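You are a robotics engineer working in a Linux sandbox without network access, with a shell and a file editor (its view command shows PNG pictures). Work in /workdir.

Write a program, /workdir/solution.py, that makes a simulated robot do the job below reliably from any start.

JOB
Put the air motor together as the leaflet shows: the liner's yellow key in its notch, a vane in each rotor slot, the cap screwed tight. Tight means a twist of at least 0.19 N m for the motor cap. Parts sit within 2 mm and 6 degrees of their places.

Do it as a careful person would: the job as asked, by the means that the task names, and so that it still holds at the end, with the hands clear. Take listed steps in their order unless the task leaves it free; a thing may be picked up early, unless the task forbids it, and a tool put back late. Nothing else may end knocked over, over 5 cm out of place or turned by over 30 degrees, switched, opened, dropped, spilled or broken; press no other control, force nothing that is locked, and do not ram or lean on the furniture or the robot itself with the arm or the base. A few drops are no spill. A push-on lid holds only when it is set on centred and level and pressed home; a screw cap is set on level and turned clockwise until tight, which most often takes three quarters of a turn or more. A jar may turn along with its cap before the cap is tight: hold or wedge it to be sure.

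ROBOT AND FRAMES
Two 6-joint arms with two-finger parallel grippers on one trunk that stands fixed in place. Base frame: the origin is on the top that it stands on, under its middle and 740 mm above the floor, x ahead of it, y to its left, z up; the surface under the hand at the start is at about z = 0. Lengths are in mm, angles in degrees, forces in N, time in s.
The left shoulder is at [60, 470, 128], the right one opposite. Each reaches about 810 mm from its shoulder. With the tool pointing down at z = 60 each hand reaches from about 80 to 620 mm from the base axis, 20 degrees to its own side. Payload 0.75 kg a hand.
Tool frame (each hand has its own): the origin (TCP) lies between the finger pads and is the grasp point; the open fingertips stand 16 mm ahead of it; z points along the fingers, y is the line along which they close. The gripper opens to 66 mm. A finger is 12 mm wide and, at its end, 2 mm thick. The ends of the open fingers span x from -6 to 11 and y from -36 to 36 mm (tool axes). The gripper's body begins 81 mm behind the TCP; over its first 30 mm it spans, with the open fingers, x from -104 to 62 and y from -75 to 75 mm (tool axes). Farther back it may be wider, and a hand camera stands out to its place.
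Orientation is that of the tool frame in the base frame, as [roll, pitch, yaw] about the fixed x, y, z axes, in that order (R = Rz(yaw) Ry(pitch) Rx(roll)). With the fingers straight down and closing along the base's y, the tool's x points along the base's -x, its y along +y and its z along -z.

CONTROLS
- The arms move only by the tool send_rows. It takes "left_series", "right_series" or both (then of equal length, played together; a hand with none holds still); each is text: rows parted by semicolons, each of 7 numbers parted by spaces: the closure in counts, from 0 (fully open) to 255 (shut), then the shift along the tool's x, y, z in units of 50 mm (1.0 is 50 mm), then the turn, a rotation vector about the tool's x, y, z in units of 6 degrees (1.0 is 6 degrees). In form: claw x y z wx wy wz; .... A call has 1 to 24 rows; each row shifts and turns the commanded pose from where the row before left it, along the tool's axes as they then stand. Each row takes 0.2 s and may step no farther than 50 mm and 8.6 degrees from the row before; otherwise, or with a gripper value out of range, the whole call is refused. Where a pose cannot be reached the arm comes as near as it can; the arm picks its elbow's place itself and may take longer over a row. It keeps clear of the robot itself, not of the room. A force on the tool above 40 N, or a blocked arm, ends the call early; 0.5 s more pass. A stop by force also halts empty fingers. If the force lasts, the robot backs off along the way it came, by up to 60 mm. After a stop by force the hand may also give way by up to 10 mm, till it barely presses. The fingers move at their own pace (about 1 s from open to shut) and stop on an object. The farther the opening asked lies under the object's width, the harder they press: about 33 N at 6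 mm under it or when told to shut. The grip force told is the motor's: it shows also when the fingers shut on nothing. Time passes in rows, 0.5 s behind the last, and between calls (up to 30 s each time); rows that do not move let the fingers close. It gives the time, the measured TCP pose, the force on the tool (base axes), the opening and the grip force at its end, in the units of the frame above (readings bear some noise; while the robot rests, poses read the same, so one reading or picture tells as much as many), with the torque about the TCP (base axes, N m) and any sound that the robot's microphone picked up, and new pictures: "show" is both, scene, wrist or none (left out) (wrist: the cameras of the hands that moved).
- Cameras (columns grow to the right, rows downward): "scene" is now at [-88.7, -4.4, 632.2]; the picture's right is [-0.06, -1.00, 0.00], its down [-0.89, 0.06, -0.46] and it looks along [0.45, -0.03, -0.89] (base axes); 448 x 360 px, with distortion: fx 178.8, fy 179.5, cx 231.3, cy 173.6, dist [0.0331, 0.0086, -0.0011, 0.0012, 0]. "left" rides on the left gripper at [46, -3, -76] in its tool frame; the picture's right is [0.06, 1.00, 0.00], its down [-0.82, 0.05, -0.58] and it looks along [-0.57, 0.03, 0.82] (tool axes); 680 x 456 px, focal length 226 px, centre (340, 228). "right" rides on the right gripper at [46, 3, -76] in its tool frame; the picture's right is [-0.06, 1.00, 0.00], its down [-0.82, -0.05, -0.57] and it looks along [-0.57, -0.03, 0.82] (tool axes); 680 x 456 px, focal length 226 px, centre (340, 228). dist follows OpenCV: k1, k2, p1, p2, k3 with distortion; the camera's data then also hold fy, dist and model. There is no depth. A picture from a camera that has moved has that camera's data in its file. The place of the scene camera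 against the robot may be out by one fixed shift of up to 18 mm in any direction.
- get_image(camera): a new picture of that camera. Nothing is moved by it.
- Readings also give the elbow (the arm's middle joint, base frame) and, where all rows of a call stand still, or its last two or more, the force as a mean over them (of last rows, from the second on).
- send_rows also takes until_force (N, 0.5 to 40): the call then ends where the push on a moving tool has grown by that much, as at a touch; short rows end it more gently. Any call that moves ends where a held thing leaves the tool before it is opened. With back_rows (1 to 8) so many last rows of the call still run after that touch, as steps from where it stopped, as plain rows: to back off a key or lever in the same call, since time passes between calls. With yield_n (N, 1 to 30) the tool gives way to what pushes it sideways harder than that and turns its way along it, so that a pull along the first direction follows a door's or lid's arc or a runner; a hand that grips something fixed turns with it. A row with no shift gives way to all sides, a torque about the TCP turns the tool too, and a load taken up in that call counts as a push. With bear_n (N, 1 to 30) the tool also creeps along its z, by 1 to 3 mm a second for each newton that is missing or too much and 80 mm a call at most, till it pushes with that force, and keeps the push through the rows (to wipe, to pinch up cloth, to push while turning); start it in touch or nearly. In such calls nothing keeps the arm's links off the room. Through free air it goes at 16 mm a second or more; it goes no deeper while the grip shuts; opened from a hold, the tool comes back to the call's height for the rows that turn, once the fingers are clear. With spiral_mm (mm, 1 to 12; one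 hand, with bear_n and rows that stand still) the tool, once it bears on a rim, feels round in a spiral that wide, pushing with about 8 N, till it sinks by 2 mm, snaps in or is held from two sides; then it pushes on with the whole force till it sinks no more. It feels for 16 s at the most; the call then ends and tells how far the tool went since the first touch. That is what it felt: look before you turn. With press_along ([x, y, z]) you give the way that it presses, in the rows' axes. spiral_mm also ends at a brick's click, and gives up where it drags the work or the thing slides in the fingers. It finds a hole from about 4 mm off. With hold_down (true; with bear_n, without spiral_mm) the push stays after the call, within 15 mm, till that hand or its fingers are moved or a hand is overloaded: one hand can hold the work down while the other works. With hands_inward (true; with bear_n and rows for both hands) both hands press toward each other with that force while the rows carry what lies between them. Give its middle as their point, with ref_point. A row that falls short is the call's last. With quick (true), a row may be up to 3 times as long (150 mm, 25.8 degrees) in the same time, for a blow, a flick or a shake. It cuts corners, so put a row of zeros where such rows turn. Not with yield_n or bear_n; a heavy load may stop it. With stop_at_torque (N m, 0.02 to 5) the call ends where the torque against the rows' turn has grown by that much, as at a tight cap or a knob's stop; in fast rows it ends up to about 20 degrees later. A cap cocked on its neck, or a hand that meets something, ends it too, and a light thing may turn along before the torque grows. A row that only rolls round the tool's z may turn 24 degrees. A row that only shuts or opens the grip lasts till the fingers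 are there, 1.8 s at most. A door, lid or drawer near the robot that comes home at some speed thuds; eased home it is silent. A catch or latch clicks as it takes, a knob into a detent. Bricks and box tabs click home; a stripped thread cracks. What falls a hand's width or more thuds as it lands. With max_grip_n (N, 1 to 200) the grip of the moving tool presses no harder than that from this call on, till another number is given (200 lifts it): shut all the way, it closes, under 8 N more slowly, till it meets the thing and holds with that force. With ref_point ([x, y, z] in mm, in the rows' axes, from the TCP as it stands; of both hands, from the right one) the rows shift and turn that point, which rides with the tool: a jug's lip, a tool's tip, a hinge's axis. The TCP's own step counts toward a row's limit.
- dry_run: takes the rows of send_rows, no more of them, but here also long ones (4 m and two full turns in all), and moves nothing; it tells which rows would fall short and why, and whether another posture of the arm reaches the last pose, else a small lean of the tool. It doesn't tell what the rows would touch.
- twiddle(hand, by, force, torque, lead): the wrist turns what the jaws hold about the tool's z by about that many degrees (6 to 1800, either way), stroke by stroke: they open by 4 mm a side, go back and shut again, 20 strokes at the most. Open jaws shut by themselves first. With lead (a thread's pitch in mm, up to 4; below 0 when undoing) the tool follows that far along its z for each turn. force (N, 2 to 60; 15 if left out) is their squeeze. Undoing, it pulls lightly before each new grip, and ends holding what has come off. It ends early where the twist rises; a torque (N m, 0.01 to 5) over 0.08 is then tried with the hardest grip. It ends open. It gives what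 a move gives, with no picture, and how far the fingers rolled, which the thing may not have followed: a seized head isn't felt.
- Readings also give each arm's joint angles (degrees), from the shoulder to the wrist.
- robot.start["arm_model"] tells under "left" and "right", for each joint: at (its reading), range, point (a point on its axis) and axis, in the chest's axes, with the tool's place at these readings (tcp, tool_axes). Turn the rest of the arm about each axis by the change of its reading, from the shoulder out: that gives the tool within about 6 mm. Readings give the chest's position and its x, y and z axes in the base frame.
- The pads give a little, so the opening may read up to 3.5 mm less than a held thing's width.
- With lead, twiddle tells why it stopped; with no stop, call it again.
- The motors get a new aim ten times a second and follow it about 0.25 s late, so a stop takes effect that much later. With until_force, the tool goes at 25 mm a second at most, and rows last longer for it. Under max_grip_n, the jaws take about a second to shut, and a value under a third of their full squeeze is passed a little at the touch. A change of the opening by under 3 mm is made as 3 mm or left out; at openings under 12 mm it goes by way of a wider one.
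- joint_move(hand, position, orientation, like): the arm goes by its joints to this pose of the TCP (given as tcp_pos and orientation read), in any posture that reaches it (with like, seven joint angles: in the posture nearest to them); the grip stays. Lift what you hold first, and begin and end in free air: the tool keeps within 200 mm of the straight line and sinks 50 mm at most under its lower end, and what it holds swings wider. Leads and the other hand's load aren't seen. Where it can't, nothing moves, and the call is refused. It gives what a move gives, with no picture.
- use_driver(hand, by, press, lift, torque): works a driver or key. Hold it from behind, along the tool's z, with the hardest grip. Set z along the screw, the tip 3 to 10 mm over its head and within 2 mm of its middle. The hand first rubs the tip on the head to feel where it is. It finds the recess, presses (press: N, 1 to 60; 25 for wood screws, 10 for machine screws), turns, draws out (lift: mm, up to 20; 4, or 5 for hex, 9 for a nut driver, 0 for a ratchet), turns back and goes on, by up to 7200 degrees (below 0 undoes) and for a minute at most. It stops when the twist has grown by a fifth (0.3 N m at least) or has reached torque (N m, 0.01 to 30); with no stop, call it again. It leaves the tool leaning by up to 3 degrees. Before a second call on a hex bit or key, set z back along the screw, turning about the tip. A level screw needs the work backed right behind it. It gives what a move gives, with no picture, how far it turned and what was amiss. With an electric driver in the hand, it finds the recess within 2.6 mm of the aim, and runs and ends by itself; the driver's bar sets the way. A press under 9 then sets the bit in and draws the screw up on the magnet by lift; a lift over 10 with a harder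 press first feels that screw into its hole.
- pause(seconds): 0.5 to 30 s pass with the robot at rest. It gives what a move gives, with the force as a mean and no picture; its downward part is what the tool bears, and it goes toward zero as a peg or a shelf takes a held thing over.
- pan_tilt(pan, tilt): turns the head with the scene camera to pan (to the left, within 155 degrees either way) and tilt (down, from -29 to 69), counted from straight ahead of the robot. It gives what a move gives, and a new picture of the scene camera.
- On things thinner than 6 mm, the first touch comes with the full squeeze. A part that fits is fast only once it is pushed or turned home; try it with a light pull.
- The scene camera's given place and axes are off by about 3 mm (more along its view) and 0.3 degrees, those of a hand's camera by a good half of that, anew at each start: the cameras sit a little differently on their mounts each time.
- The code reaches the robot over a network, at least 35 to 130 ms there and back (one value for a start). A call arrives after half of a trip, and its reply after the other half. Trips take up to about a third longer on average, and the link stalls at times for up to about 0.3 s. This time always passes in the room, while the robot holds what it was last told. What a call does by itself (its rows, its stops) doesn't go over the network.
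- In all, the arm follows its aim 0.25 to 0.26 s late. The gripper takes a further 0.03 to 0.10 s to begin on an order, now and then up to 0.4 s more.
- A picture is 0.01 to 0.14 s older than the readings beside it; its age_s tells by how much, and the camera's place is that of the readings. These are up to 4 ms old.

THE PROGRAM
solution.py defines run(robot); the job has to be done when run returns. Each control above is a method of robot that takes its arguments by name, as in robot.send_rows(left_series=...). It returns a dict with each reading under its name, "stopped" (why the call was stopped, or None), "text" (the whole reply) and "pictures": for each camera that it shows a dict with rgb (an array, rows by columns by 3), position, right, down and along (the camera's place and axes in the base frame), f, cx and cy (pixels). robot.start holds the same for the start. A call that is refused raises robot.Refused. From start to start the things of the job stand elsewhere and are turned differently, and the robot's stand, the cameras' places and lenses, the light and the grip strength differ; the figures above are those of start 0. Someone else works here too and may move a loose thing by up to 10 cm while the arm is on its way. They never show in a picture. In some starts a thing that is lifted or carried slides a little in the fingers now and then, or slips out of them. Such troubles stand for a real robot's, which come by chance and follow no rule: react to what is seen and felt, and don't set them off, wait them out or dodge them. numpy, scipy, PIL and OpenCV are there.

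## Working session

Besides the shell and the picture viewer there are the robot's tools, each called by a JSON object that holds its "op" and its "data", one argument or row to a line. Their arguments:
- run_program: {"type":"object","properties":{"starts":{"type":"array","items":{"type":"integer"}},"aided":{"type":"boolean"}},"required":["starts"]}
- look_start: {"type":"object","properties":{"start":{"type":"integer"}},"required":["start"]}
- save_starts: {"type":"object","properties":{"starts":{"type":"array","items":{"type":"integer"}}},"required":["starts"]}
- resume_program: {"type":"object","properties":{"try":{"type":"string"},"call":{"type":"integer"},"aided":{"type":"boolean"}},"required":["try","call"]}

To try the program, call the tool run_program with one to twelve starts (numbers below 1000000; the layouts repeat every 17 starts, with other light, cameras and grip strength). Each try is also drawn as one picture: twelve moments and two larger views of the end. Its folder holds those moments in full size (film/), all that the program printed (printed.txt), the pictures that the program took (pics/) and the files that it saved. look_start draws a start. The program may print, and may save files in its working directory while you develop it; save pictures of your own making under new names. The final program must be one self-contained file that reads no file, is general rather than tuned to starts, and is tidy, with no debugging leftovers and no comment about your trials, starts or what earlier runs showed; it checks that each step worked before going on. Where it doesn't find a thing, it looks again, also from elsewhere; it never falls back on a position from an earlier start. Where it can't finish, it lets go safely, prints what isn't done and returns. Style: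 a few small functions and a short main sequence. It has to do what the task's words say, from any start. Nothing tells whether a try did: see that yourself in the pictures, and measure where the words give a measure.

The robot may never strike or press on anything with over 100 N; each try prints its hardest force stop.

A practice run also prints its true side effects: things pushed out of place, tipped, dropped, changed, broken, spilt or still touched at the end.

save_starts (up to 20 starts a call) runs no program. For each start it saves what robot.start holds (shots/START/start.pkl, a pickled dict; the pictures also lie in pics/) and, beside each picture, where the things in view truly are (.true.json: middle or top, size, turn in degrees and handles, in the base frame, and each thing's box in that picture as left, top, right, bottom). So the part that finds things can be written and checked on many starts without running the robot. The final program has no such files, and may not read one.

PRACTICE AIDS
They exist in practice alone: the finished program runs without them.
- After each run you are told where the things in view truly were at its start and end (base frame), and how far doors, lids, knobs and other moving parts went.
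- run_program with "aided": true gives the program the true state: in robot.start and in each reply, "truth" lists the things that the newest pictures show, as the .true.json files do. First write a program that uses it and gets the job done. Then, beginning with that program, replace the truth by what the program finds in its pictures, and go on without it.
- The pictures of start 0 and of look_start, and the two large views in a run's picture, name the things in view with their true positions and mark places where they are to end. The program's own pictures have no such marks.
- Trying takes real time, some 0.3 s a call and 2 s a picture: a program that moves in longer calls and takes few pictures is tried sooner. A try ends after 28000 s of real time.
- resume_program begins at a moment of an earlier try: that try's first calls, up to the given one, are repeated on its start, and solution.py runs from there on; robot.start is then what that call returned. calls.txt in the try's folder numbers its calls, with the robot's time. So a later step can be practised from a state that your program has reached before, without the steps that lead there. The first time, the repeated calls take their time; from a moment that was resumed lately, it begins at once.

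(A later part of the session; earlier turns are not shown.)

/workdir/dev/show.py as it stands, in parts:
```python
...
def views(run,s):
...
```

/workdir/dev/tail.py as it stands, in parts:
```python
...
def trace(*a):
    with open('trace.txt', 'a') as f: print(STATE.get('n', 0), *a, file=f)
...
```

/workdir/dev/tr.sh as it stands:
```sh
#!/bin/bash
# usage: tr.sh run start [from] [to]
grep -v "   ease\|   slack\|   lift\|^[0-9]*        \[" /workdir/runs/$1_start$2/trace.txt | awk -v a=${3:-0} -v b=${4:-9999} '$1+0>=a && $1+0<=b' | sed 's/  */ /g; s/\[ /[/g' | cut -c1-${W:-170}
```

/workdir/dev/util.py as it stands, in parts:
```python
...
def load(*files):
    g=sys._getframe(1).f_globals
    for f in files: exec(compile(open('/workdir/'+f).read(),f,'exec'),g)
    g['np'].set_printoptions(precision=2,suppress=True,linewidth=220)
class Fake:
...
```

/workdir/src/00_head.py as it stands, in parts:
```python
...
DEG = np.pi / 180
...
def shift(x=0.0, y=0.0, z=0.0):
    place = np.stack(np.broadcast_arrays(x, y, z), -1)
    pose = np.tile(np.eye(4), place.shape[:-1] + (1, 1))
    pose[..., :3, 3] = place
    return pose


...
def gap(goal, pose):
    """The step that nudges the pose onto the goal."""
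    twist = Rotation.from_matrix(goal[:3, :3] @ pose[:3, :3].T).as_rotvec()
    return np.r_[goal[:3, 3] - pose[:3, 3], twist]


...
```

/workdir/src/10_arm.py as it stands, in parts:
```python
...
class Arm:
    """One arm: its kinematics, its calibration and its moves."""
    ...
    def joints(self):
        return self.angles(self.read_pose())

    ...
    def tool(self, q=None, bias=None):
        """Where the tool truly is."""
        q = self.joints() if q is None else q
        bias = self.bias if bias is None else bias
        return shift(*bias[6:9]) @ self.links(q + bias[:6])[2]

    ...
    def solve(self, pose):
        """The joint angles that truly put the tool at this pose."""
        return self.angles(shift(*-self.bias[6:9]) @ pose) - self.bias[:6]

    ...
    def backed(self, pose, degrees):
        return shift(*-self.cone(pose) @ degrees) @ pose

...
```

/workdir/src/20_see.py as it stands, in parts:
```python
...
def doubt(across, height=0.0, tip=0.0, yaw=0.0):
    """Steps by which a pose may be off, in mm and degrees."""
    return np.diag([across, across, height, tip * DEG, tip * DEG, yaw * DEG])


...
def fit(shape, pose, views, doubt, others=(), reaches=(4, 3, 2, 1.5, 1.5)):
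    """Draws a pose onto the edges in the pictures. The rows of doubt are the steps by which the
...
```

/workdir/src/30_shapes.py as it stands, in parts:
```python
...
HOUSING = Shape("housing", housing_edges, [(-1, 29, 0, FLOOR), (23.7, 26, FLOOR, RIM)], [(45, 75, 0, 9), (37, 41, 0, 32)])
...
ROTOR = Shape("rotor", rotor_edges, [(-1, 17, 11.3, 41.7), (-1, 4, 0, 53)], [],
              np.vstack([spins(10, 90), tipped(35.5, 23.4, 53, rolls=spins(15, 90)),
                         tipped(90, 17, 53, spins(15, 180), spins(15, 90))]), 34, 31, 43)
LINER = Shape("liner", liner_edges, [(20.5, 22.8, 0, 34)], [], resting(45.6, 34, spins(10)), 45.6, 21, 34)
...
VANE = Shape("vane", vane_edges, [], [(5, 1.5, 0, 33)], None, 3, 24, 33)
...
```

```bash
cd /workdir && dev/tr.sh 034 143 | head -90
```

```text
50 pick_out cap 0.79 [264. -48. 43.] 180 180
50 pick_out end plate 0.83 [300. -344. 0.] 0 0
50 pick_out vane block 0.87 [240. 158. 0.] 8 0
50 pick_out liner 0.69 [381. -172. 0.] -110 0
50 [672. -468. 0.] 0.03 0.6
50 [536. -608. 0.] -0.16 0.55
50 [640. -544. 0.] 0.04 0.58
50 [408. 224. 0.] 0.44 0.18
50 [-72. 88. 0.] 0.22 0.54
50 [636. -504. 0.] 0.07 0.54
50 pick_out rotor 0.44 [408. 227. 0.] 50 0
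50 vanes [0.39 0.4 0.52 0.68 0.02 0.04]
54 around 0 
58 around -110 
62 around 110 
63 inspect rotor [0.84 0.84 0.84 0.25 0.26 0.24] [491, 491, 491, -338, -332, -326] [0.56 2.45 -0.46 -0.04 -0.01 5.2 ] tilt 0 T[404, 225, 27] y55 t0
63 plan rotor 1.98 left lean 20 q [-40.4 12.02 113.33 17.68 40.61 -48.52]
68 sight rotor 0.0 [5.9 -1.9 0.03 0. 0. -0.28] T[401, 284, 17] y3 t90
68 TROUBLE the rotor is not where it was
97 still cap 0.86
97 still end plate 0.88
97 still vane block 0.68
97 still liner 0.7
97 [672. -468. 0.] 0.03 0.6
97 [404. 280. 0.] 0.24 0.21
97 [640. -540. 0.] 0.05 0.59
97 [532. -604. 0.] -0.13 0.51
97 [-72. 96. 0.] 0.05 0.52
97 pick_out rotor 0.24 [407. 256.5 17. ] 180 90
97 vanes [0.44 0.43 0.66 0.66 0.02 0.02]
101 around 0 
105 around -110 
109 around 110 
110 inspect rotor [0.76 0.76 0.76 0.33 0.52 0.5 ] [370, 370, 364, -238, 30, 3] [-0.74 5.02 -1.03 -0.29 6.81 2.3 ] tilt 90 T[401, 284, 17] y3 t90
110 plan rotor 7.61 left lean 40 q [-42.85 35.2 86.67 26.52 89.91 -143.7 ]
115 sight rotor 0.88 [-0.96 -0.76 0.49 -0.03 1.12 0.06] T[401, 284, 17] y3 t90
115 plan rotor 7.52 left lean 40 q [-42.99 35.15 86.66 26.43 90.05 -143.82]
123 sight rotor 0.86 [0.67 -0.14 0.02 0.2 0.21 0.03] T[401, 284, 17] y3 t90
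131 grip 33.6 32.1 [0.3 1.24 0.78 -0.3 0.41 -0.2 ]
142 held rotor 0.7 [-0.1 -0.06 0.2 0.28 0.1 -0.19] w 33.6 T[404, 281, 49] y3 t90
146 held rotor 0.75 [0.23 -0.01 0.12 -0.02 0.15 0.06] w 33.6 T[337, -57, 135] y-8 t179
146 housing 0.64 [2.16 1.66 -0.18 -0. 0. 0.03]
152 held rotor 0.74 [0.03 0.08 -0.05 -0.03 0.01 -0.06] w 33.6 T[346, -50, 91] y-8 t179
152 gate [-0.13 0.67 -0.69 -0.72 -0.55 -0. ] q [-65.86 24.08 94.43 47.34 21.54 120.55]
157 WIGGLE T[347, -51, 87] y-8 t178
168 housing 0.75 [0.13 -0.24 -0.17 0. -0. 0.14]
168 rotor 0.77 [-0.26 -0.18 0.01 0.05 -0.05 -0.4 ]
168 done rotor 0.74 height 0.0 T[345, -50, 79] y-8 t180
171 in place [0.92 0.76 0.91 0.59]
175 around 0 
179 around -110 
183 around 110 
184 inspect liner [0.67 0.66 0.66 0.53 0.52 0.46 0.42 0.67 0.47] [175, 173, 174, 35, 19, -40, -81, 178, -33] [4.41 3.09 -0.06 0.32 -0.32 -42.73] tilt 0 T[384, -173, 17] y
184 plan liner 1.17 right lean 0 q [43.83 25.17 93.42 -3.13 63.78 -136.69]
189 sight liner 0.81 [0.9 -0.93 -0.17 0.15 -0.35 2.74] T[384, -173, 17] y119 t0
189 plan liner 0.98 right lean -1 q [43.7 24.92 93.88 -3.25 63.2 -139.51]
197 sight liner 0.63 [-2.61 -1.99 -1.26 0.06 -0.39 0.59] T[384, -173, 17] y119 t0
197 TROUBLE the fingers did not get round the liner
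208 in place [0.92 0.76 0.91 0.88]
212 around 0 
216 around -110 
220 around 110 
221 inspect liner [0.68 0.69 0.69 0.68 0.46 0.52 0.45 0.69 0.48] [195, 202, 204, 189, -36, 24, -56, 196, -14] [1.81 3.01 1.37 -0.19 0.81 -3.86] tilt 0 T[384, -173, 17] y1
221 plan liner 1.17 right lean 0 q [43.8 25.22 93.34 -3.07 63.84 -136.21]
226 sight liner 0.77 [0.98 -1.06 -0.17 0.21 -0.37 2.71] T[384, -173, 17] y119 t0
226 plan liner 0.98 right lean -1 q [43.63 24.93 93.87 -3.14 63.18 -139.05]
234 sight liner 0.72 [-2.65 -1.84 -0.76 0.19 -0.46 -0.26] T[384, -173, 17] y119 t0
234 TROUBLE the fingers did not get round the liner
245 in place [0.92 0.76 0.91 0.88]
249 around 0 
253 around -110 
257 around 110 
258 inspect liner [0.67 0.7 0.68 0.68 0.53 0.49 0.46 0.68 0.47] [179, 213, 191, 193, 31, -7, -41, 191, -30] [1.9 3.13 1.01 -0.02 -0.2 -2.94] tilt 1 T[384, -173, 17] y119 
258 plan liner 1.17 right lean 4 q [42.72 27.19 90.04 -0.76 68.5 -152.82]
263 sight liner 0.82 [0.73 -1.22 -0.42 0.21 -0.23 3.79] T[384, -173, 17] y119 t0
263 plan liner 0.97 right lean 3 q [42.6 27.02 90.41 -0.97 68.11 -156.65]
271 sight liner 0.77 [-2.35 -2.42 -0.45 0.16 -0.1 -1.02] T[384, -173, 17] y119 t0
271 TROUBLE the fingers did not get round the liner
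282 in place [0.92 0.76 0.91 0.87]
286 around 0 
290 around -110 
294 around 110 
295 inspect liner [0.65 0.63 0.62 0.64 0.56 0.51 0.44 0.65 0.47] [159, 138, 128, 153, 63, 16, -59, 158, -30] [1.88 3.47 1.08 -0.06 -0.02 -3.39] tilt 2 T[384, -173, 17] y1
295 plan liner 1.16 right lean 3 q [42.69 26.84 90.57 -0.75 67.82 -152.26]
300 sight liner 0.86 [0.79 -0.9 -0.47 0.16 -0.18 3.3 ] T[384, -173, 17] y119 t0
300 plan liner 0.96 right lean 3 q [42.57 26.76 90.81 -0.9 67.54 -155.61]
308 sight liner 0.73 [-2.67 -2.39 -0.67 0.12 -0.08 -0.04] T[384, -173, 17] y119 t0
308 TROUBLE the fingers did not get round the liner
319 in place [0.92 0.76 0.91 0.88]
323 around 0 
```

```bash
cd /workdir && cat dev/show.py; ls runs/034* ; python3 dev/show.py 034 143 189 197 226 234 && sed -n '/^189 /,/^198 /p' runs/034*/*143*/trace.txt 2>/dev/null | head -30; cat dev/tr.sh
```

```text
from util import *
load('src/00_head.py','src/10_arm.py','src/20_see.py','src/30_shapes.py')
SH={s.name:s for s in (MAST,HOUSING,BLOCK,ROTOR,LINER,VANE,PLATE,CAP)}
def views(run,s):
    start,log,H,cal=pickle.load(open(f'runs/{run}_start{s}/log.pkl','rb'))
    arms={}
    for k,side in enumerate(('left','right')):
        A=arms[side]=Arm(Fake(start),side);A.bias=cal[k][0];A.mount=cal[k][1]
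    out=[]
    for e in log:
        if e[0]=='scene':
            p=e[1]
            if p['rgb'].ndim<3: p['rgb']=cv2.imdecode(p['rgb'],1)
            v=View(p,shift(*(e[2] if len(e)>2 and int(run)>22 else (0,0,0)))@camera_pose(p),np.median(p['rgb'][100:200,140:300],(0,1)));v.rgb=p['rgb'];v.name='scene';v.t=None;v.truth=[];v.n=e[-1] if int(run)>22 else 0
        else:
            A=arms[e[0]];A.reading=A.reading|e[2];p=e[2]['pictures'][A.side]
            if p['rgb'].ndim<3: p['rgb']=cv2.imdecode(p['rgb'],1)
            v=View(p,A.camera(),A.white);v.rgb=p['rgb'];v.name=e[1];v.t=e[3] if len(e)>3 else None;v.truth=e[2].get('truth',[]);v.tool=A.tool();v.side=A.side;v.width=A.width()
            if len(e)>5: v.things=[(SH[n],q) for n,q in e[4] if n in SH];v.n=e[5];v.items=[(SH.get(n,VANE),q) for n,q in e[3]]
            for sg in (1,-1): v.cover(carry(A.tool(),finger_outline(A.width(),sg)),3)
        v.start=s;out.append(v)
    return H,out
if __name__=='__main__':   # show.py run start n n n ...
    H,V=views(sys.argv[1],sys.argv[2]);ns=[int(a) for a in sys.argv[3:]];ims=[]
    for v in V:
        if v.n in ns:
            if getattr(v,'items',None): ims.append(draw(v,[(s,p,[t for t in v.things if norm(t[1]-p)>8]) for s,p in v.items],box=(220,165),scale=2,label=f'{v.n} {v.name}'))
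            else: ims.append(cv2.resize(v.rgb[...,::-1],(440,330),interpolation=cv2.INTER_AREA))
    cv2.imwrite('view/a.png',tile(ims,min(3,len(ims))))
runs/034_start136:
calls.txt
film
film.png
log.pkl
pics
printed.txt
solution.py
trace.txt

runs/034_start137:
calls.txt
film
film.png
log.pkl
pics
printed.txt
solution.py
trace.txt

runs/034_start138:
calls.txt
film
film.png
log.pkl
pics
printed.txt
solution.py
trace.txt

runs/034_start139:
calls.txt
film
film.png
log.pkl
pics
printed.txt
solution.py
trace.txt

runs/034_start140:
calls.txt
film
film.png
log.pkl
pics
printed.txt
solution.py
trace.txt

runs/034_start141:
calls.txt
film
film.png
log.pkl
pics
printed.txt
solution.py
trace.txt

runs/034_start142:
calls.txt
film
film.png
log.pkl
pics
printed.txt
solution.py
trace.txt

runs/034_start143:
calls.txt
film
film.png
log.pkl
pics
printed.txt
solution.py
trace.txt

runs/034_start150:
calls.txt
film
film.png
log.pkl
pics
printed.txt
solution.py
trace.txt

runs/034_start151:
calls.txt
film
film.png
log.pkl
pics
printed.txt
solution.py
trace.txt

runs/034_start152:
calls.txt
film
film.png
log.pkl
pics
printed.txt
solution.py
trace.txt

runs/034_start169:
calls.txt
film
film.png
log.pkl
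pics
printed.txt
solution.py
trace.txt
#!/bin/bash
# usage: tr.sh run start [from] [to]
grep -v "   ease\|   slack\|   lift\|^[0-9]*        \[" /workdir/runs/$1_start$2/trace.txt | awk -v a=${3:-0} -v b=${4:-9999} '$1+0>=a && $1+0<=b' | sed 's/  */ /g; s/\[ /[/g' | cut -c1-${W:-170}
```

View /workdir/view/a.png

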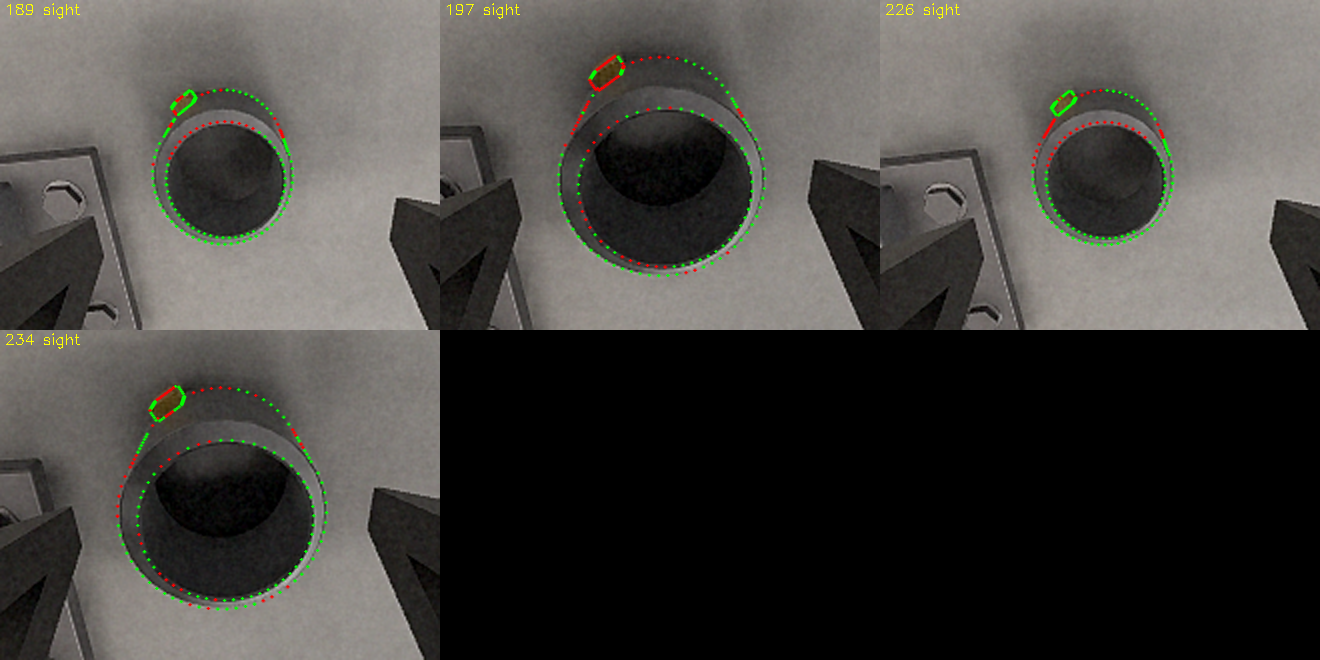

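```bash
cd /workdir && awk '$1+0>=189 && $1+0<=198' runs/034_start143/trace.txt | cut -c1-200; cat dev/sum.py; python3 dev/sum.py 034
```

```text
189   sight liner 0.81 [ 0.9  -0.93 -0.17  0.15 -0.35  2.74] T[384, -173, 17] y119 t0
189  plan liner 0.98 right lean -1 q [  43.7    24.92   93.88   -3.25   63.2  -139.51]
191    ease [ -3.72   1.44 -19.51] push 0.0 [1.0, 1.4, 3.2]
192    ease [ -3.46   0.57 -14.24] push -0.8 [2.4, 0.6, 3.6]
193    ease [ -3.09   0.59 -10.75] push 0.2 [2.0, 0.9, 3.7]
194    ease [-1.29  0.9  -6.05] push 0.0 [1.4, 1.6, 4.3]
195    ease [-0.73  0.02 -2.08] push -0.0 [2.2, 0.5, 3.5]
196    ease [ 0.07 -0.07 -0.68] push -0.0 [2.5, 1.4, 3.0]
197   sight liner 0.63 [-2.61 -1.99 -1.26  0.06 -0.39  0.59] T[384, -173, 17] y119 t0
197 TROUBLE the fingers did not get round the liner
import sys,re,glob,numpy as np
def vec(s): return np.array(re.search(r'\[([^\]]*)\]',s).group(1).split(),float)
for d in sorted(glob.glob(f'/workdir/runs/{sys.argv[1]}_start*'),key=lambda d:int(d.split('start')[1])):
    if len(sys.argv)>2 and d.split('start')[1] not in sys.argv[2:]: continue
    L=[re.sub(' +',' ',l.strip()) for l in open(d+'/trace.txt')];out=[];gates=[];done=[];insp=[];low=[]
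    for l in L:
        w=l.split()
        if len(w)<2 or not w[0].isdigit(): 
            if 'Error' in l: out.append(l)
            continue
        k=w[1];l2=l.replace('end plate','plate');w=l2.split()
        if k=='TROUBLE': out.append(l)
        if k=='WIGGLE': out.append(l)
        if k=='gate': g=vec(l);gates.append(f'{np.hypot(*g[:2]):.1f}'+('!' if np.linalg.norm(g[3:])>2.5 else '')+(f'z{g[2]:.0f}' if abs(g[2])>2 else ''))
        if k=='done': done.append(f"{w[2][0]}{w[3]}/{w[5]}");gates.append('|')
        if k=='inspect': insp.append(f'{w[2][0]}{vec(l).max():.2f}')
        if k=='sight' and float(w[3])<.55: low.append(f'{w[0]}:sight {w[2]} {w[3]}')
        if k=='held':
            g=vec(l)
            if np.linalg.norm(g[:3])>1.5 or np.linalg.norm(g[3:])>2.2: out.append(f'{w[0]} slip {w[2]} {w[3]} {g.round(1)}')
            elif float(w[3])<.5 and w[2]!='vane': low.append(f'{w[0]}:held {w[2]} {w[3]}')
        if k in('housing','rotor') and float(w[2])<.45: low.append(f'{w[0]}:{k} {w[2]}')
        if k=='tight': out.append(f'{w[0]} tight stroke {w[2]} {vec(l)[-6:]}')
    print('==',d.split('/')[-1],L[-1],'| insp',*insp,'\n  gates',*gates,'\n  done',*done)
    if low: print('  low',', '.join(low))
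    for o in out: print('  ',o[:150])
== 034_start136 768 end 937 robot 772 | insp r0.77 r0.72 l0.78 p0.91 c0.94 
  gates 0.3 | 0.6 | 1.4z2 1.8 0.9z3 | 2.0 1.7 1.0z2 | 1.3z2 | 0.6 | 1.6 0.8 | 1.1 | | 
  done r0.76/-0.5 l0.69/-0.5 v0.7/1.0 v0.62/-2.0 v0.81/1.0 v0.8/0.0 p0.96/-1.0 c0.84/-1.0 c0.74/0.5
  low 644:housing 0.37
   93 TROUBLE the right arm was stopped in row 7 (right hand): the held thing left the tool; the commanded pose is now the measured one
   440 slip vane 0.95 [-1.5 -0.  -0.2 -0.   0.  -0. ]
   758 tight stroke 3 [0.18 0.19 0.26 0.3  0.33 0.51]
== 034_start137 675 end 841 robot 691 | insp r0.81 l0.83 p0.88 c0.94 
  gates 1.5 0.2 | 0.4 | 0.1 | 0.7 | 0.9 | 0.1 | 1.8 1.3z2 | 1.4 0.4 | | 
  done r0.65/0.5 l0.78/2.5 v0.75/-1.0 v0.7/2.5 v0.6/15.0 v0.75/1.0 p0.95/-1.0 c0.67/-1.0 c0.74/-1.5
   667 tight stroke 3 [ 0.01 -0.01  0.03  0.28  0.35  0.65]
== 034_start138 700 end 926 robot 781 | insp r0.82 l0.95 p0.93 c0.94 
  gates 0.5 | 0.1 | 0.8 | 1.0 | 0.9 | 0.7 | 1.2 | 1.4 1.9 1.6 | | 
  done r0.75/-0.5 l0.69/-0.5 v0.68/4.0 v0.6/2.5 v0.81/-0.5 v0.77/0.5 p0.96/-0.5 c0.72/0.0 c0.71/1.0
   690 tight stroke 3 [0.12 0.18 0.23 0.29 0.34 0.33]
== 034_start139 656 end 860 robot 722 | insp r0.85 l0.86 p0.92 c0.78 
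  gates 1.1 | 0.8 | 0.8 | 1.2 | 0.1 | 1.1 | 0.9 | 1.6z3 1.1 | | 
  done r0.73/0.0 l0.65/0.0 v0.62/-2.0 v0.58/1.0 v0.78/-2.0 v0.76/-2.0 p0.96/-1.0 c0.75/0.5 c0.77/0.5
   649 tight stroke 3 [ 0.02 -0.03  0.05  0.29  0.31  0.47]
== 034_start140 655 end 946 robot 736 | insp r0.86 l0.94 p0.94 c0.92 
  gates 0.5 | 0.9 | 0.9 | 1.3 1.2z-5 | 0.5 | 0.5 | 0.4 | 0.8 | | 
  done r0.82/0.5 l0.63/2.5 v0.68/0.0 v0.62/-0.5 v0.69/2.0 v0.74/-1.5 p0.97/-1.5 c0.79/-0.5 c0.78/-2.0
   646 tight stroke 3 [0.03 0.16 0.2  0.28 0.31 0.39]
== 034_start141 666 end 930 robot 699 | insp r0.82 l0.96 p0.92 c0.89 
  gates 1.7 0.7 | 0.8 | 1.6 0.7 | 0.3 | 0.5 | 0.7 | 0.4 | 0.6 | | 
  done r0.76/-0.5 l0.7/0.0 v0.66/-1.5 v0.64/2.5 v0.78/2.0 v0.74/-0.5 p0.96/-0.5 c0.89/-1.5 c0.74/1.5
  low 545:housing 0.21
   656 tight stroke 3 [0.06 0.15 0.2  0.27 0.35 0.32]
== 034_start142 665 end 841 robot 704 | insp r0.87 l0.83 p0.91 c0.92 
  gates 0.4 | 0.3 | 1.0 | 1.2 | 1.5 0.7 | 0.6 | 0.5 | 1.0 | | 
  done r0.63/-1.5 l0.7/-1.0 v0.81/-1.5 v0.65/0.0 v0.61/2.5 v0.82/-2.0 p0.96/0.5 c0.88/1.0 c0.72/0.5
  low 545:housing 0.38
   98 slip rotor 0.73 [ 0.2  0.1  2.1 -0.2 -0.6  0.6]
   655 tight stroke 3 [-0.01 -0.   -0.    0.04  0.36  0.42]
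== 034_start143 467 end 696 robot 487 | insp r0.84 r0.76 l0.67 l0.69 l0.70 l0.65 l0.67 l0.66 l0.65 l0.70 
  gates 0.7 | 
  done r0.74/0.0
  low 68:sight rotor 0.0
   68 TROUBLE the rotor is not where it was
   157 WIGGLE T[347, -51, 87] y-8 t178
   197 TROUBLE the fingers did not get round the liner
   234 TROUBLE the fingers did not get round the liner
   271 TROUBLE the fingers did not get round the liner
   308 TROUBLE the fingers did not get round the liner
   345 TROUBLE the fingers did not get round the liner
   380 TROUBLE the fingers did not get round the liner
   417 TROUBLE the fingers did not get round the liner
   455 TROUBLE the fingers did not get round the liner
== 034_start150 665 end 882 robot 717 | insp r0.74 l0.88 p0.92 c0.92 
  gates 1.0 | 1.1 | 1.1 | 0.6 | 1.1 | 1.0 | 2.3 0.8 | 0.8 | | 
  done r0.59/-2.0 l0.71/-0.5 v0.73/0.5 v0.73/2.0 v0.62/2.5 v0.82/1.0 p0.95/1.0 c0.72/-1.0 c0.76/0.5
   401 WIGGLE T[241, 41, 111] y-117 t1 T[125, 227, 8] y-93 t0
   469 slip plate 0.91 [ 0.8  0.   4.1 -0.1  0.3  0.1]
   656 tight stroke 3 [-0.02  0.18  0.21  0.27  0.35  0.49]
== 034_start151 644 end 800 robot 655 | insp r0.74 l0.92 p0.92 c0.67 
  gates 0.9 | 0.5 | 1.0 | 1.2z3 | 0.9 | 0.7 | 0.9 | 1.2 | | 
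  done r0.68/-2.0 l0.69/0.0 v0.68/2.0 v0.69/-1.0 v0.83/-2.0 v0.79/-0.5 p0.92/-2.0 c0.87/-0.5 c0.8/-1.0
  low 333:rotor 0.05, 521:housing 0.44
   633 tight stroke 3 [0.08 0.15 0.2  0.25 0.33 0.35]
== 034_start152 851 end 1012 robot 833 | insp r0.68 r0.67 l0.83 l0.89 p0.89 c0.96 c0.95 
  gates 0.4 | 0.3 | 1.3 | 0.8 | 1.2z3 | 0.2 | 0.6 | 1.0 | | 
  done r0.74/1.5 l0.59/0.5 v0.77/-1.5 v0.76/1.5 v0.73/-1.0 v0.68/0.0 p0.96/-1.5 c0.83/-1.0 c0.8/-0.5
  low 222:sight liner 0.0, 347:housing 0.42
   222 TROUBLE the liner is not where it was
   343 slip vane 0.95 [-1.5  0.1 -0.2 -0.   0.  -0. ]
   659 TROUBLE the right arm was stopped in row 6 (right hand): the held thing left the tool; the commanded pose is now the measured one
   841 tight stroke 3 [0.04 0.04 0.05 0.26 0.33 0.37]
== 034_start169 745 end 922 robot 755 | insp r0.68 r0.61 l0.92 p0.90 c0.95 
  gates 0.5 | 0.3 | 0.7 | 0.8 | 1.2 | 1.6z3 7.5 7.1 | 1.1 | 0.6 | | 
  done r0.61/-1.0 l0.63/0.0 v0.77/-1.5 v0.8/-2.0 v0.71/-1.5 v0.75/1.0 p0.96/-1.0 c0.8/-0.5 c0.74/-1.5
  low 623:housing 0.35
   353 slip vane 0.88 [-1.6  0.  -0.3 -0.   0.  -0. ]
   495 WIGGLE T[286, -110, 112] y-124 t2 T[331, 160, 8] y-114 t0
   736 tight stroke 3 [0.07 0.14 0.2  0.29 0.34 0.35]
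```

```bash
cd /workdir && cat dev/util.py | head -60; cat > dev/gate.py <<'E'
import sys,glob,re
sys.path.insert(0,'dev')
from show import *
import show
from multiprocessing import Pool
def one(d):
    run,s=re.match(r'runs/(\d+)_start(\d+)',d).groups()
    H,V=views(run,s);T=open(d+'/trace.txt').read().splitlines();out=[]
    gates={int(l.split()[0]):l for l in T if l.split()[1:2]==['gate']}
    wig=[int(l.split()[0]) for l in T if 'WIGGLE' in l]
    for v in V:
        if v.n in gates and v.name=='held':
            hs=[t for t in v.things if t[0] is HOUSING][0];others=[t for t in v.things if t is not hs]+v.items
            seen=fit(HOUSING,hs[1],[v],doubt(0.7,0.7,0.02,0.2),others)
            g=gap(seen.pose,hs[1]);r=''
            rot=[t for t in v.things if t[0] is ROTOR]
            if rot and v.items[0][0] in (VANE,LINER):
                sr=fit(ROTOR,rot[0][1],[v],doubt(0.7,0.3,0.1,5),[t for t in v.things if t is not rot[0]]+v.items);r=f' rotor {sr.share:.2f} {(gap(sr.pose,rot[0][1])*U).round(1)[[0,1,2,5]]}'
            out.append(f'{s} {v.n} {v.items[0][0].name[:5]} {seen.share:.2f} {g[:3].round(1)}{r}'+(' WIGGLE' if any(0<w-v.n<14 for w in wig) else ''))
    return out
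U=np.array([1,1,1,57.3,57.3,57.3])
if __name__=='__main__':
    for o in Pool(4).map(one,sorted(glob.glob(f'runs/{sys.argv[1]}_start*'))): print('\n'.join(o))
E
nproc; time python3 dev/gate.py 034
```

```text
import sys,pickle,json,glob,time
sys.path.insert(0,'/workdir')
from tile import tile
def load(*files):
    g=sys._getframe(1).f_globals
    for f in files: exec(compile(open('/workdir/'+f).read(),f,'exec'),g)
    g['np'].set_printoptions(precision=2,suppress=True,linewidth=220)
class Fake:
    def __init__(s,start): s.start=start
def draw(view,items,box=None,scale=3,rgb=None,label='',G=None):
    import numpy as np,cv2
    g=G or sys._getframe(1).f_globals
    pts=[]
    for shape,pose,others in items:
        rows=g['visible_edges'](shape,pose,view,others);P=g['carry'](pose,rows[:,:3]);sp,n=view.normals(P,rows[:,3:6]@pose[:3,:3].T)
        ok=view.free[view.pixels(sp)]>0
        if ok.any():
            o,st=view.seek(sp[ok],n[ok],rows[ok,6:],1.5);pts.append(np.c_[sp[ok],(st>.025)&(np.abs(o)<.9)])
    pts=np.vstack(pts) if pts else np.zeros((0,3))
    if rgb is None: rgb=view.rgb
    if box is None or len(box)==2:
        w,h=box or (200,150);c=(pts[:,:2].min(0)+pts[:,:2].max(0))/2 if len(pts) else np.array([340,150])
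        box=(int(np.clip(c[0]-w/2,0,rgb.shape[1]-w)),int(np.clip(c[1]-h/2,0,rgb.shape[0]-h)),w,h)
    x,y,w,h=box
    im=cv2.resize((255*(rgb[y:y+h,x:x+w,::-1]/255.)**.8).astype(np.uint8),None,fx=scale,fy=scale,interpolation=cv2.INTER_CUBIC)
    for u,v,k in pts: cv2.circle(im,tuple(np.int32(((np.array([u-x,v-y])+.5)*scale-.5)*8)),8,(0,255,0) if k else (0,0,255),-1,16,3)
    cv2.putText(im,label,(4,14),0,.5,(0,255,255),1);return im
2
136 175 rotor 0.65 [-0.1  0.2 -0.8]
136 246 liner 0.85 [0.1 0.2 0.2] rotor 0.55 [-0.1  0.3 -0.1 -1.5]
136 304 vane 0.87 [ 0.2 -0.2 -0.2] rotor 0.81 [0.5 0.2 0.  0. ]
136 314 vane 0.82 [ 0.4  0.2 -0.4] rotor 0.80 [ 0.6  0.7 -0.   0.4]
136 325 vane 0.86 [ 0.5 -0.3 -0.1] rotor 0.81 [0.7 0.1 0.1 0.2]
136 377 vane 0.83 [ 0.1  0.4 -0.1] rotor 0.83 [-0.3  0.3 -0.  -0.4]
136 386 vane 0.87 [ 0.3  0.3 -0. ] rotor 0.82 [ 0.1  0.3  0.  -0. ]
136 397 vane 0.89 [ 0.4  0.4 -0. ] rotor 0.84 [0.2 0.5 0.  0.2]
136 452 vane 0.81 [ 0.4 -0.1 -0.2] rotor 0.74 [ 0.8  0.3 -0.   0.1]
136 503 vane 0.80 [ 0.2  0.7 -0. ] rotor 0.80 [ 0.1  0.5 -0.1  0. ]
136 572 end p 0.80 [0.1 0.1 0.1]
136 583 end p 0.80 [-0.1  0.5  0.1]
136 652 cap 0.53 [-0.5  0.1 -0. ]
137 102 rotor 0.77 [0.4 0.  0.1]
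137 113 rotor 0.79 [-0.  -0.1  0.1]
137 187 liner 0.70 [-0.6 -0.1 -0.3] rotor 0.54 [-0.4 -0.2 -0.1  0.1]
137 248 vane 0.80 [ 0.1 -0.3 -0.1] rotor 0.66 [ 0.  -0.3  0.   0.2]
137 299 vane 0.84 [ 0.1 -0.3 -0.3] rotor 0.62 [-0.1 -0.3 -0.   0.4]
137 352 vane 0.84 [0.1 0.1 0.3] rotor 0.51 [ 0.1  0.1 -0.   0.6]
137 409 vane 0.81 [-0.   0.  -0.2] rotor 0.69 [ 0.1 -0.2 -0.  -0.1]
137 475 end p 0.76 [-0.1  0.   0.1]
137 486 end p 0.80 [ 0.1 -0.1 -0. ]
137 552 cap 0.74 [-0.1  0.1 -0.1]
137 562 cap 0.72 [ 0.  -0.1 -0. ]
138 106 rotor 0.67 [0.2 0.1 0.6]
138 173 liner 0.78 [ 0.3  0.1 -0.2] rotor 0.74 [ 0.3  0.2 -0.  -0.3]
138 233 vane 0.88 [0.  0.1 0. ] rotor 0.68 [ 0.2  0.2  0.  -0.4]
138 292 vane 0.83 [ 0.3  0.1 -0. ] rotor 0.68 [ 0.3  0.1  0.  -1.3]
138 354 vane 0.87 [-0.2 -0.2  0.5] rotor 0.79 [-0.1 -0.2  0.2  0.1]
138 411 vane 0.79 [-0.3 -0.2  0.3] rotor 0.66 [-0.  -0.2  0.1  0.2]
138 483 end p 0.69 [0.3 0.1 0.2]
138 556 cap 0.74 [ 0.3  0.2 -0.4]
138 567 cap 0.73 [ 0.2 -0.1 -0.2]
138 578 cap 0.72 [ 0.2 -0.1 -0.1]
139 100 rotor 0.89 [0.1 0.3 0.1]
139 169 liner 0.78 [-0.1  0.1 -0.1] rotor 0.78 [-0.1  0.1 -0.1  0.1]
139 230 vane 0.84 [ 0.3  0.  -0.7] rotor 0.68 [ 0.3  0.1 -0.   0.6]
139 284 vane 0.92 [ 0.1 -0.4  0. ] rotor 0.56 [ 0.1 -0.4 -0.   1. ]
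139 337 vane 0.77 [ 0.2 -0.1 -0.5] rotor 0.66 [ 0.4 -0.2 -0.   0. ]
139 394 vane 0.82 [-0.4 -0.2 -0.1] rotor 0.65 [-0.4 -0.2 -0.1 -0.1]
139 467 end p 0.71 [-0.1  0.7  0.2]
139 534 cap 0.66 [0.3 0.6 0.1]
139 544 cap 0.60 [0.2 0.3 0. ]
140 100 rotor 0.81 [0.2 0.1 0.1]
140 165 liner 0.73 [ 0.1 -0.5  0.1] rotor 0.58 [ 0.3 -0.3 -0.  -0.1]
140 225 vane 0.88 [-0.  -0.2 -0.2] rotor 0.81 [ 0.1 -0.1  0.1  0. ]
140 282 vane 0.87 [-0.3  0.1 -0.1] rotor 0.78 [-0.6  0.  -0.1 -0.1]
140 290 vane 0.87 [-0.4  0.  -0. ] rotor 0.80 [-0.4 -0.  -0.1  0.2]
140 345 vane 0.78 [ 0.3 -0.2 -0.6] rotor 0.54 [ 0.4 -0.2 -0.  -1.1]
140 403 vane 0.83 [ 0.1 -0.4  0.1] rotor 0.74 [ 0.2 -0.4 -0.1  0.1]
140 474 end p 0.71 [ 0.3 -0.3 -0.3]
140 543 cap 0.71 [ 0.4 -0.4  0.3]
141 99 rotor 0.82 [-0.  -0.4 -0.2]
141 110 rotor 0.78 [-0.1 -0.4 -0.2]
141 175 liner 0.73 [ 0.3 -0.1  0.3] rotor 0.67 [ 0.3  0.1 -0.   0.5]
141 233 vane 0.83 [ 0.  -0.2 -0.2] rotor 0.86 [0.4 0.2 0.  0.1]
141 244 vane 0.75 [-0.4 -0.1 -0.2] rotor 0.83 [-0.2  0.1  0.1 -0.2]
141 299 vane 0.82 [ 0.  -0.1 -0.2] rotor 0.71 [-0.  -0.2 -0.  -0.4]
141 353 vane 0.90 [-0.1 -0.2 -0.4] rotor 0.64 [ 0.1 -0.2  0.  -0.3]
141 407 vane 0.82 [-0.3 -0.4 -0.2] rotor 0.63 [-0.2 -0.5  0.  -0.1]
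141 481 end p 0.78 [-0.3 -0.2 -0.1]
141 553 cap 0.62 [0.1 0.  0.2]
142 106 rotor 0.69 [ 0.4 -0.4 -0.2]
142 174 liner 0.73 [ 0.1 -0.3  0.4] rotor 0.57 [ 0.  -0.3 -0.   0.2]
142 234 vane 0.85 [ 0.3 -0.   0.2] rotor 0.83 [ 0.4 -0.1  0.2  0.3]
142 291 vane 0.86 [ 0.3 -0.2 -0.3] rotor 0.79 [0.5 0.  0.  0.1]
142 348 vane 0.88 [ 0.5 -0.   0.1] rotor 0.72 [ 0.3 -0.   0.1 -0.5]
142 359 vane 0.88 [0.4 0.4 0.1] rotor 0.78 [ 0.3  0.4  0.  -0.4]
142 416 vane 0.82 [ 0.1 -0.5 -0.1] rotor 0.68 [ 0.3 -0.6  0.1  0.1]
142 485 end p 0.72 [ 0.1 -0.2 -0.1]
142 553 cap 0.62 [ 0.6 -0.  -0.1]
143 152 rotor 0.67 [-0.1 -0.4 -0.4] WIGGLE
150 104 rotor 0.84 [-0.1 -0.1 -0.2]
150 172 liner 0.91 [-0.2 -0.   0.1] rotor 0.89 [-0.1 -0.  -0.  -0. ]
150 234 vane 0.86 [-0.1 -0.   0.1] rotor 0.59 [-0.1  0.   0.1  0. ]
150 289 vane 0.84 [-0.2  0.1 -0.3] rotor 0.67 [ 0.2  0.6 -0.   1.3]
150 344 vane 0.79 [-0. -0.  0.] rotor 0.63 [-0.1 -0.2 -0.   0.1]
150 397 vane 0.79 [-0.3 -0.1 -0.4] rotor 0.66 [-0.  -0.2  0.  -0.3] WIGGLE
150 466 end p 0.76 [0.2 0.2 0.2]
150 476 end p 0.74 [-0.1  0.   0.1]
150 548 cap 0.84 [-0.1  0.2  0. ]
151 105 rotor 0.79 [ 0.1 -0.3  0. ]
151 172 liner 0.83 [ 0.1 -0.2  0.2] rotor 0.69 [ 0.1 -0.1 -0.   0.3]
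151 230 vane 0.80 [ 0.1 -0.2 -0.1] rotor 0.76 [ 0.4  0.3  0.1 -0.2]
151 283 vane 0.83 [ 0.2  0.1 -0.4] rotor 0.86 [-0.4  0.2 -0.  -0.6]
151 341 vane 0.79 [ 0.7 -0.3  0.1] rotor 0.10 [ 0.  -0.   0.   0.2]
151 394 vane 0.80 [ 0.  -0.2  0.1] rotor 0.79 [-0.  -0.3 -0.1  0.1]
151 464 end p 0.84 [-0.1 -0.4 -0.2]
151 528 cap 0.66 [-0.1 -0.2 -0. ]
152 180 rotor 0.80 [-0.2  0.1  0.3]
152 299 liner 0.75 [ 0.2  0.2 -0.1] rotor 0.49 [ 0.1  0.  -0.1 -0.2]
152 354 vane 0.85 [ 0.5 -0.  -0.3] rotor 0.85 [-0.   0.7  0.   0.1]
152 420 vane 0.79 [-0.  -0.2  0.1] rotor 0.85 [-0.3 -0.1  0.1  0.1]
152 478 vane 0.82 [-0.4 -0.1 -0.6] rotor 0.79 [ 0.3  0.6 -0.2  0.8]
152 534 vane 0.81 [ 0.1 -0.1  0. ] rotor 0.82 [-0.3 -0.  -0.   0.6]
152 603 end p 0.72 [-0.  -0.3  0.2]
152 731 cap 0.69 [0.6 0.9 0.1]
169 181 rotor 0.88 [-0.4 -0.2  0.6]
169 250 liner 0.74 [0.  0.1 0.2] rotor 0.60 [-0.1  0.1 -0.  -0.4]
169 308 vane 0.81 [ 0.  -0.1 -0. ] rotor 0.90 [-0.1 -0.1 -0.   0. ]
169 365 vane 0.85 [-0.1 -0.4 -0.2] rotor 0.84 [ 0.2  0.  -0.1  0.1]
169 421 vane 0.88 [-0.2 -0.2  0. ] rotor 0.78 [-0.4 -0.1 -0.1  0.1]
169 479 vane 0.89 [-0.   0.1 -0.8] rotor 0.77 [ 0.3  0.4 -0.4 -0.1]
169 485 vane 0.89 [-0.4  0.5 -0.5] rotor 0.76 [-0.2  0.7 -0.2 -0. ] WIGGLE
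169 491 vane 0.89 [ 0.1  0.5 -0.4] rotor 0.76 [ 0.1  0.6 -0.2 -0.1] WIGGLE
169 561 end p 0.79 [-0.3 -0.2  0.2]
169 631 cap 0.69 [ 0.1 -0.1  0.1]
real	0m10.871s
user	0m17.542s
sys	0m3.653s
```

```bash
cd /workdir && awk '$1+0>=452 && $1+0<=505' runs/034_start169/trace.txt | cut -c1-200; sed -n 455,500p runs/034_start169/calls.txt | cut -c1-150
```

```text
452    ease [-0.09  0.75 -1.5 ] push -1.2 [0.4, -2.8, 3.7]
453    ease [ 0.22 -0.17 -0.23] push -1.3 [0.7, -1.8, 3.9]
454   block 0.98 [-0.13  0.19 -0.37 -0.01 -0.02 -0.08]
454   sight vane 0.85 [-0.32  0.12 -0.14  0.18 -0.11  0.2 ] T[324, 146, 21] y-25 t0 T[331, 161, 8] y-115 t0
454    ease [ -0.22  -0.11 -15.54] push 0.0 [-0.3, -1.8, 4.0]
455    ease [ -0.72   0.42 -12.36] push 0.8 [-0.4, -1.5, 3.8]
456    ease [ 0.06 -1.18 -6.11] push 0.3 [-1.5, 1.3, 1.8]
457    ease [-0.61 -0.59 -3.17] push 1.1 [-0.6, -0.8, 3.2]
458    ease [-1.16  0.06 -1.6 ] push 1.3 [1.0, -2.0, 3.5]
459    ease [-1.27 -0.17 -0.22] push 1.1 [0.7, -0.4, 2.8]
460   grip 1.9 33.1 [ 0.95 -1.06 -0.43 -0.14  0.33 -0.16]
466    slack 6 [ 0.99 -0.46  3.83 -0.25 -0.2   0.38]
467    lift [ 1.01 -1.52 30.49 -0.31 -0.04  0.13]
468   held vane 0.82 [-1.2   0.12 -0.24 -0.    0.    0.  ] w 1.9 T[325, 144, 51] y-24 t0 T[331, 160, 8] y-114 t0
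468   block 0.97 [ 0.78 -0.29  0.29 -0.   -0.02  0.26]
472   held vane 0.9 [-0.28 -0.35 -0.1   0.    0.    0.  ] w 1.9 T[274, -101, 171] y-123 t1 T[331, 160, 8] y-114 t0
472   housing 0.78 [ 0.05 -0.79  0.28  0.    0.   -0.06]
472   rotor 0.79 [ 0.52  0.38 -0.08 -0.    0.   -0.12]
474    ease [  6.2   -3.38 -18.36] push 0.0 [-1.1, 0.5, 3.2]
475    ease [  4.74  -1.73 -13.06] push -0.6 [2.2, -3.5, 5.0]
476    ease [ 3.12 -1.75 -8.9 ] push -0.1 [-1.6, -0.4, 3.0]
477    ease [ 1.32 -0.83 -4.82] push 0.4 [0.9, -3.3, 4.2]
478    ease [ 1.23 -1.26  2.84] push -3.6 [-9.2, 15.1, -1.2]
479   held vane 0.6 [ 0.05 -0.02 -0.03  0.   -0.    0.  ] w 1.9 T[289, -108, 112] y-124 t2 T[331, 160, 8] y-114 t0
479   gate [ 1.11 -1.22  2.84 -1.37 -0.62  0.27] q [-59.75  48.25  38.33 -30.74  76.44  64.21]
482   held vane 0.9 [-0.04 -0.   -0.12  0.   -0.    0.  ] w 1.9 T[275, -103, 148] y-124 t3 T[331, 160, 8] y-114 t0
482   housing 0.88 [ 0.14 -0.36 -0.18 -0.    0.   -0.12]
482   rotor 0.74 [ 0.03 -0.03 -0.04  0.   -0.01  0.04]
484    ease [ 5.99 -2.87 -1.18] push 0.0 [7.6, -13.1, 3.1]
485   held vane 0.7 [-0.13 -0.04 -0.14  0.   -0.    0.  ] w 1.9 T[284, -107, 115] y-124 t2 T[331, 160, 8] y-114 t0
485   gate [ 6.64 -3.51 -1.42 -1.89 -1.26  0.27] q [-60.01  47.7   38.63 -30.87  77.2   63.49]
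488   held vane 0.95 [ 0.17  0.04 -0.08  0.   -0.    0.  ] w 1.9 T[275, -103, 148] y-124 t3 T[331, 160, 8] y-114 t0
488   housing 0.87 [-0.23 -0.   -0.2  -0.    0.   -0.1 ]
488   rotor 0.74 [ 0.01 -0.01  0.03  0.   -0.    0.13]
490    ease [ 6.45 -3.23  0.84] push 0.0 [7.4, -13.1, 2.7]
491   held vane 0.65 [-0.09 -0.02 -0.1   0.   -0.    0.  ] w 1.9 T[283, -107, 113] y-124 t3 T[331, 160, 8] y-114 t0
491   gate [ 6.36 -3.21  0.62 -2.11 -1.23  0.15] q [-60.11  47.94  38.54 -30.67  77.1   63.28]
491    ease [  6.36  -3.21 -20.78] push 0.0 [5.9, -9.8, 1.7]
492    ease [  5.01  -2.42 -19.93] push 3.7 [2.4, -3.5, -0.6]
493    ease [  4.06  -1.36 -19.58] push 7.7 [5.6, -8.2, 6.0]
494    ease [  3.94   0.25 -19.49] push 11.1 [8.1, -11.6, 10.6]
495   WIGGLE T[286, -110, 112] y-124 t2 T[331, 160, 8] y-114 t0
496    ease [  1.2   -1.83 -16.6 ] push 0.0 [2.3, -4.0, 1.0]
497    ease [  1.08  -1.19 -12.81] push 0.9 [5.5, -10.3, 4.7]
498    ease [ 1.09 -0.79 -8.74] push 1.3 [5.4, -8.7, 3.7]
499    ease [ 0.95 -0.5  -6.74] push 3.8 [4.2, -6.9, 3.3]
500    ease [ 0.69  0.14 -2.98] push 4.1 [4.1, -7.7, 3.9]
501    ease [ 1.01  0.54 -2.52] push 5.2 [7.0, -10.6, 9.0]
455 527.9 s send_rows
456 528.7 s send_rows
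457 529.5 s send_rows
458 530.3 s send_rows
459 531.5 s send_rows
460 532.3 s send_rows
461 533.1 s send_rows
462 533.9 s send_rows
463 534.7 s send_rows
464 535.5 s send_rows
465 536.3 s send_rows
466 538.3 s send_rows
467 539.1 s send_rows
468 540.9 s send_rows
469 543.6 s joint_move
470 544.4 s joint_move
471 545.2 s send_rows
472 546.2 s joint_move
473 547.5 s send_rows
474 548.4 s send_rows
475 549.1 s send_rows
476 549.9 s send_rows
477 550.7 s send_rows
478 551.5 s send_rows
479 552.8 s send_rows
480 553.6 s joint_move
481 554.4 s send_rows
482 555.4 s joint_move
483 556.8 s send_rows
484 557.5 s send_rows
485 558.6 s send_rows
486 559.6 s joint_move
487 560.4 s send_rows
488 561.4 s joint_move
489 562.7 s send_rows
490 563.5 s send_rows
491 564.4 s send_rows
492 565.2 s send_rows
493 566.0 s send_rows
494 566.1 s get_image
495 571.6 s send_rows
496 572.4 s send_rows
497 573.2 s send_rows
498 574.0 s send_rows
499 574.8 s send_rows
500 575.5 s send_rows
```

```bash
cd /workdir && cat > dev/q169.py <<'E'
import sys
sys.path.insert(0,'dev')
from show import *
start,log,H,cal=pickle.load(open('runs/034_start169/log.pkl','rb'))
A=Arm(Fake(start),'left');A.bias,A.mount=cal[0]
print(A.bias[:6]/DEG)
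for e in log:
    if e[0]=='left' and 460<e[-1]<500:
        A.reading=A.reading|e[2];print(e[-1],e[1],A.joints()/DEG,A.tool()[:3,3],e[2]['left_force'])
        if e[-1]==479: gate=shift(1.11,-1.22,2.84)@A.tool()
print('gate',A.solve(gate)/DEG)
for d in ((1.2,4.3,4.6),(.35,1.2,2.2)): print(A.solve(A.backed(gate,d))/DEG,A.backed(gate,d)[:3,3])
E
python3 dev/q169.py
```

```text
[ 1.77  0.56 -0.43 -0.8   3.78  1.99]
468 held [-62.68   3.2  125.4   45.55  26.06 -75.28] [317.72 151.05  72.31] [0.4, 0.5, -6.1]
472 held [-60.84  44.14  34.54 -29.49  81.84  58.53] [280.19 -92.74 191.92] [-8.7, 15.8, -4.5]
479 held [-59.75  48.25  38.33 -30.74  76.44  64.21] [295.12 -99.94 132.5 ] [-9.1, 14.9, -2.2]
482 held [-60.72  47.63  32.26 -29.86  82.99  58.79] [282.24 -95.98 168.65] [8.5, -14.1, 2.6]
485 held [-60.01  47.7   38.63 -30.87  77.2   63.49] [290.18 -98.4  136.22] [-5.8, 10.5, -5.2]
488 held [-60.71  47.62  32.26 -30.    83.03  58.81] [281.84 -95.99 168.96] [7.3, -11.2, 1.4]
491 held [-60.11  47.94  38.54 -30.67  77.1   63.28] [290.09 -98.98 133.92] [5.9, -9.8, 1.7]
495 wiggle [-59.99  48.01  38.9  -31.09  75.85  64.26] [ 292.27 -101.75  132.59] [8.1, -11.6, 10.6]
gate [-59.72  49.03  36.31 -30.64  77.51  63.58]
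[-60.9   47.61  26.07 -29.93  86.9   56.56] [278.71 -94.61 201.85]
[-60.06  48.14  33.5  -30.32  80.5   61.36] [291.04 -99.11 158.69]
```

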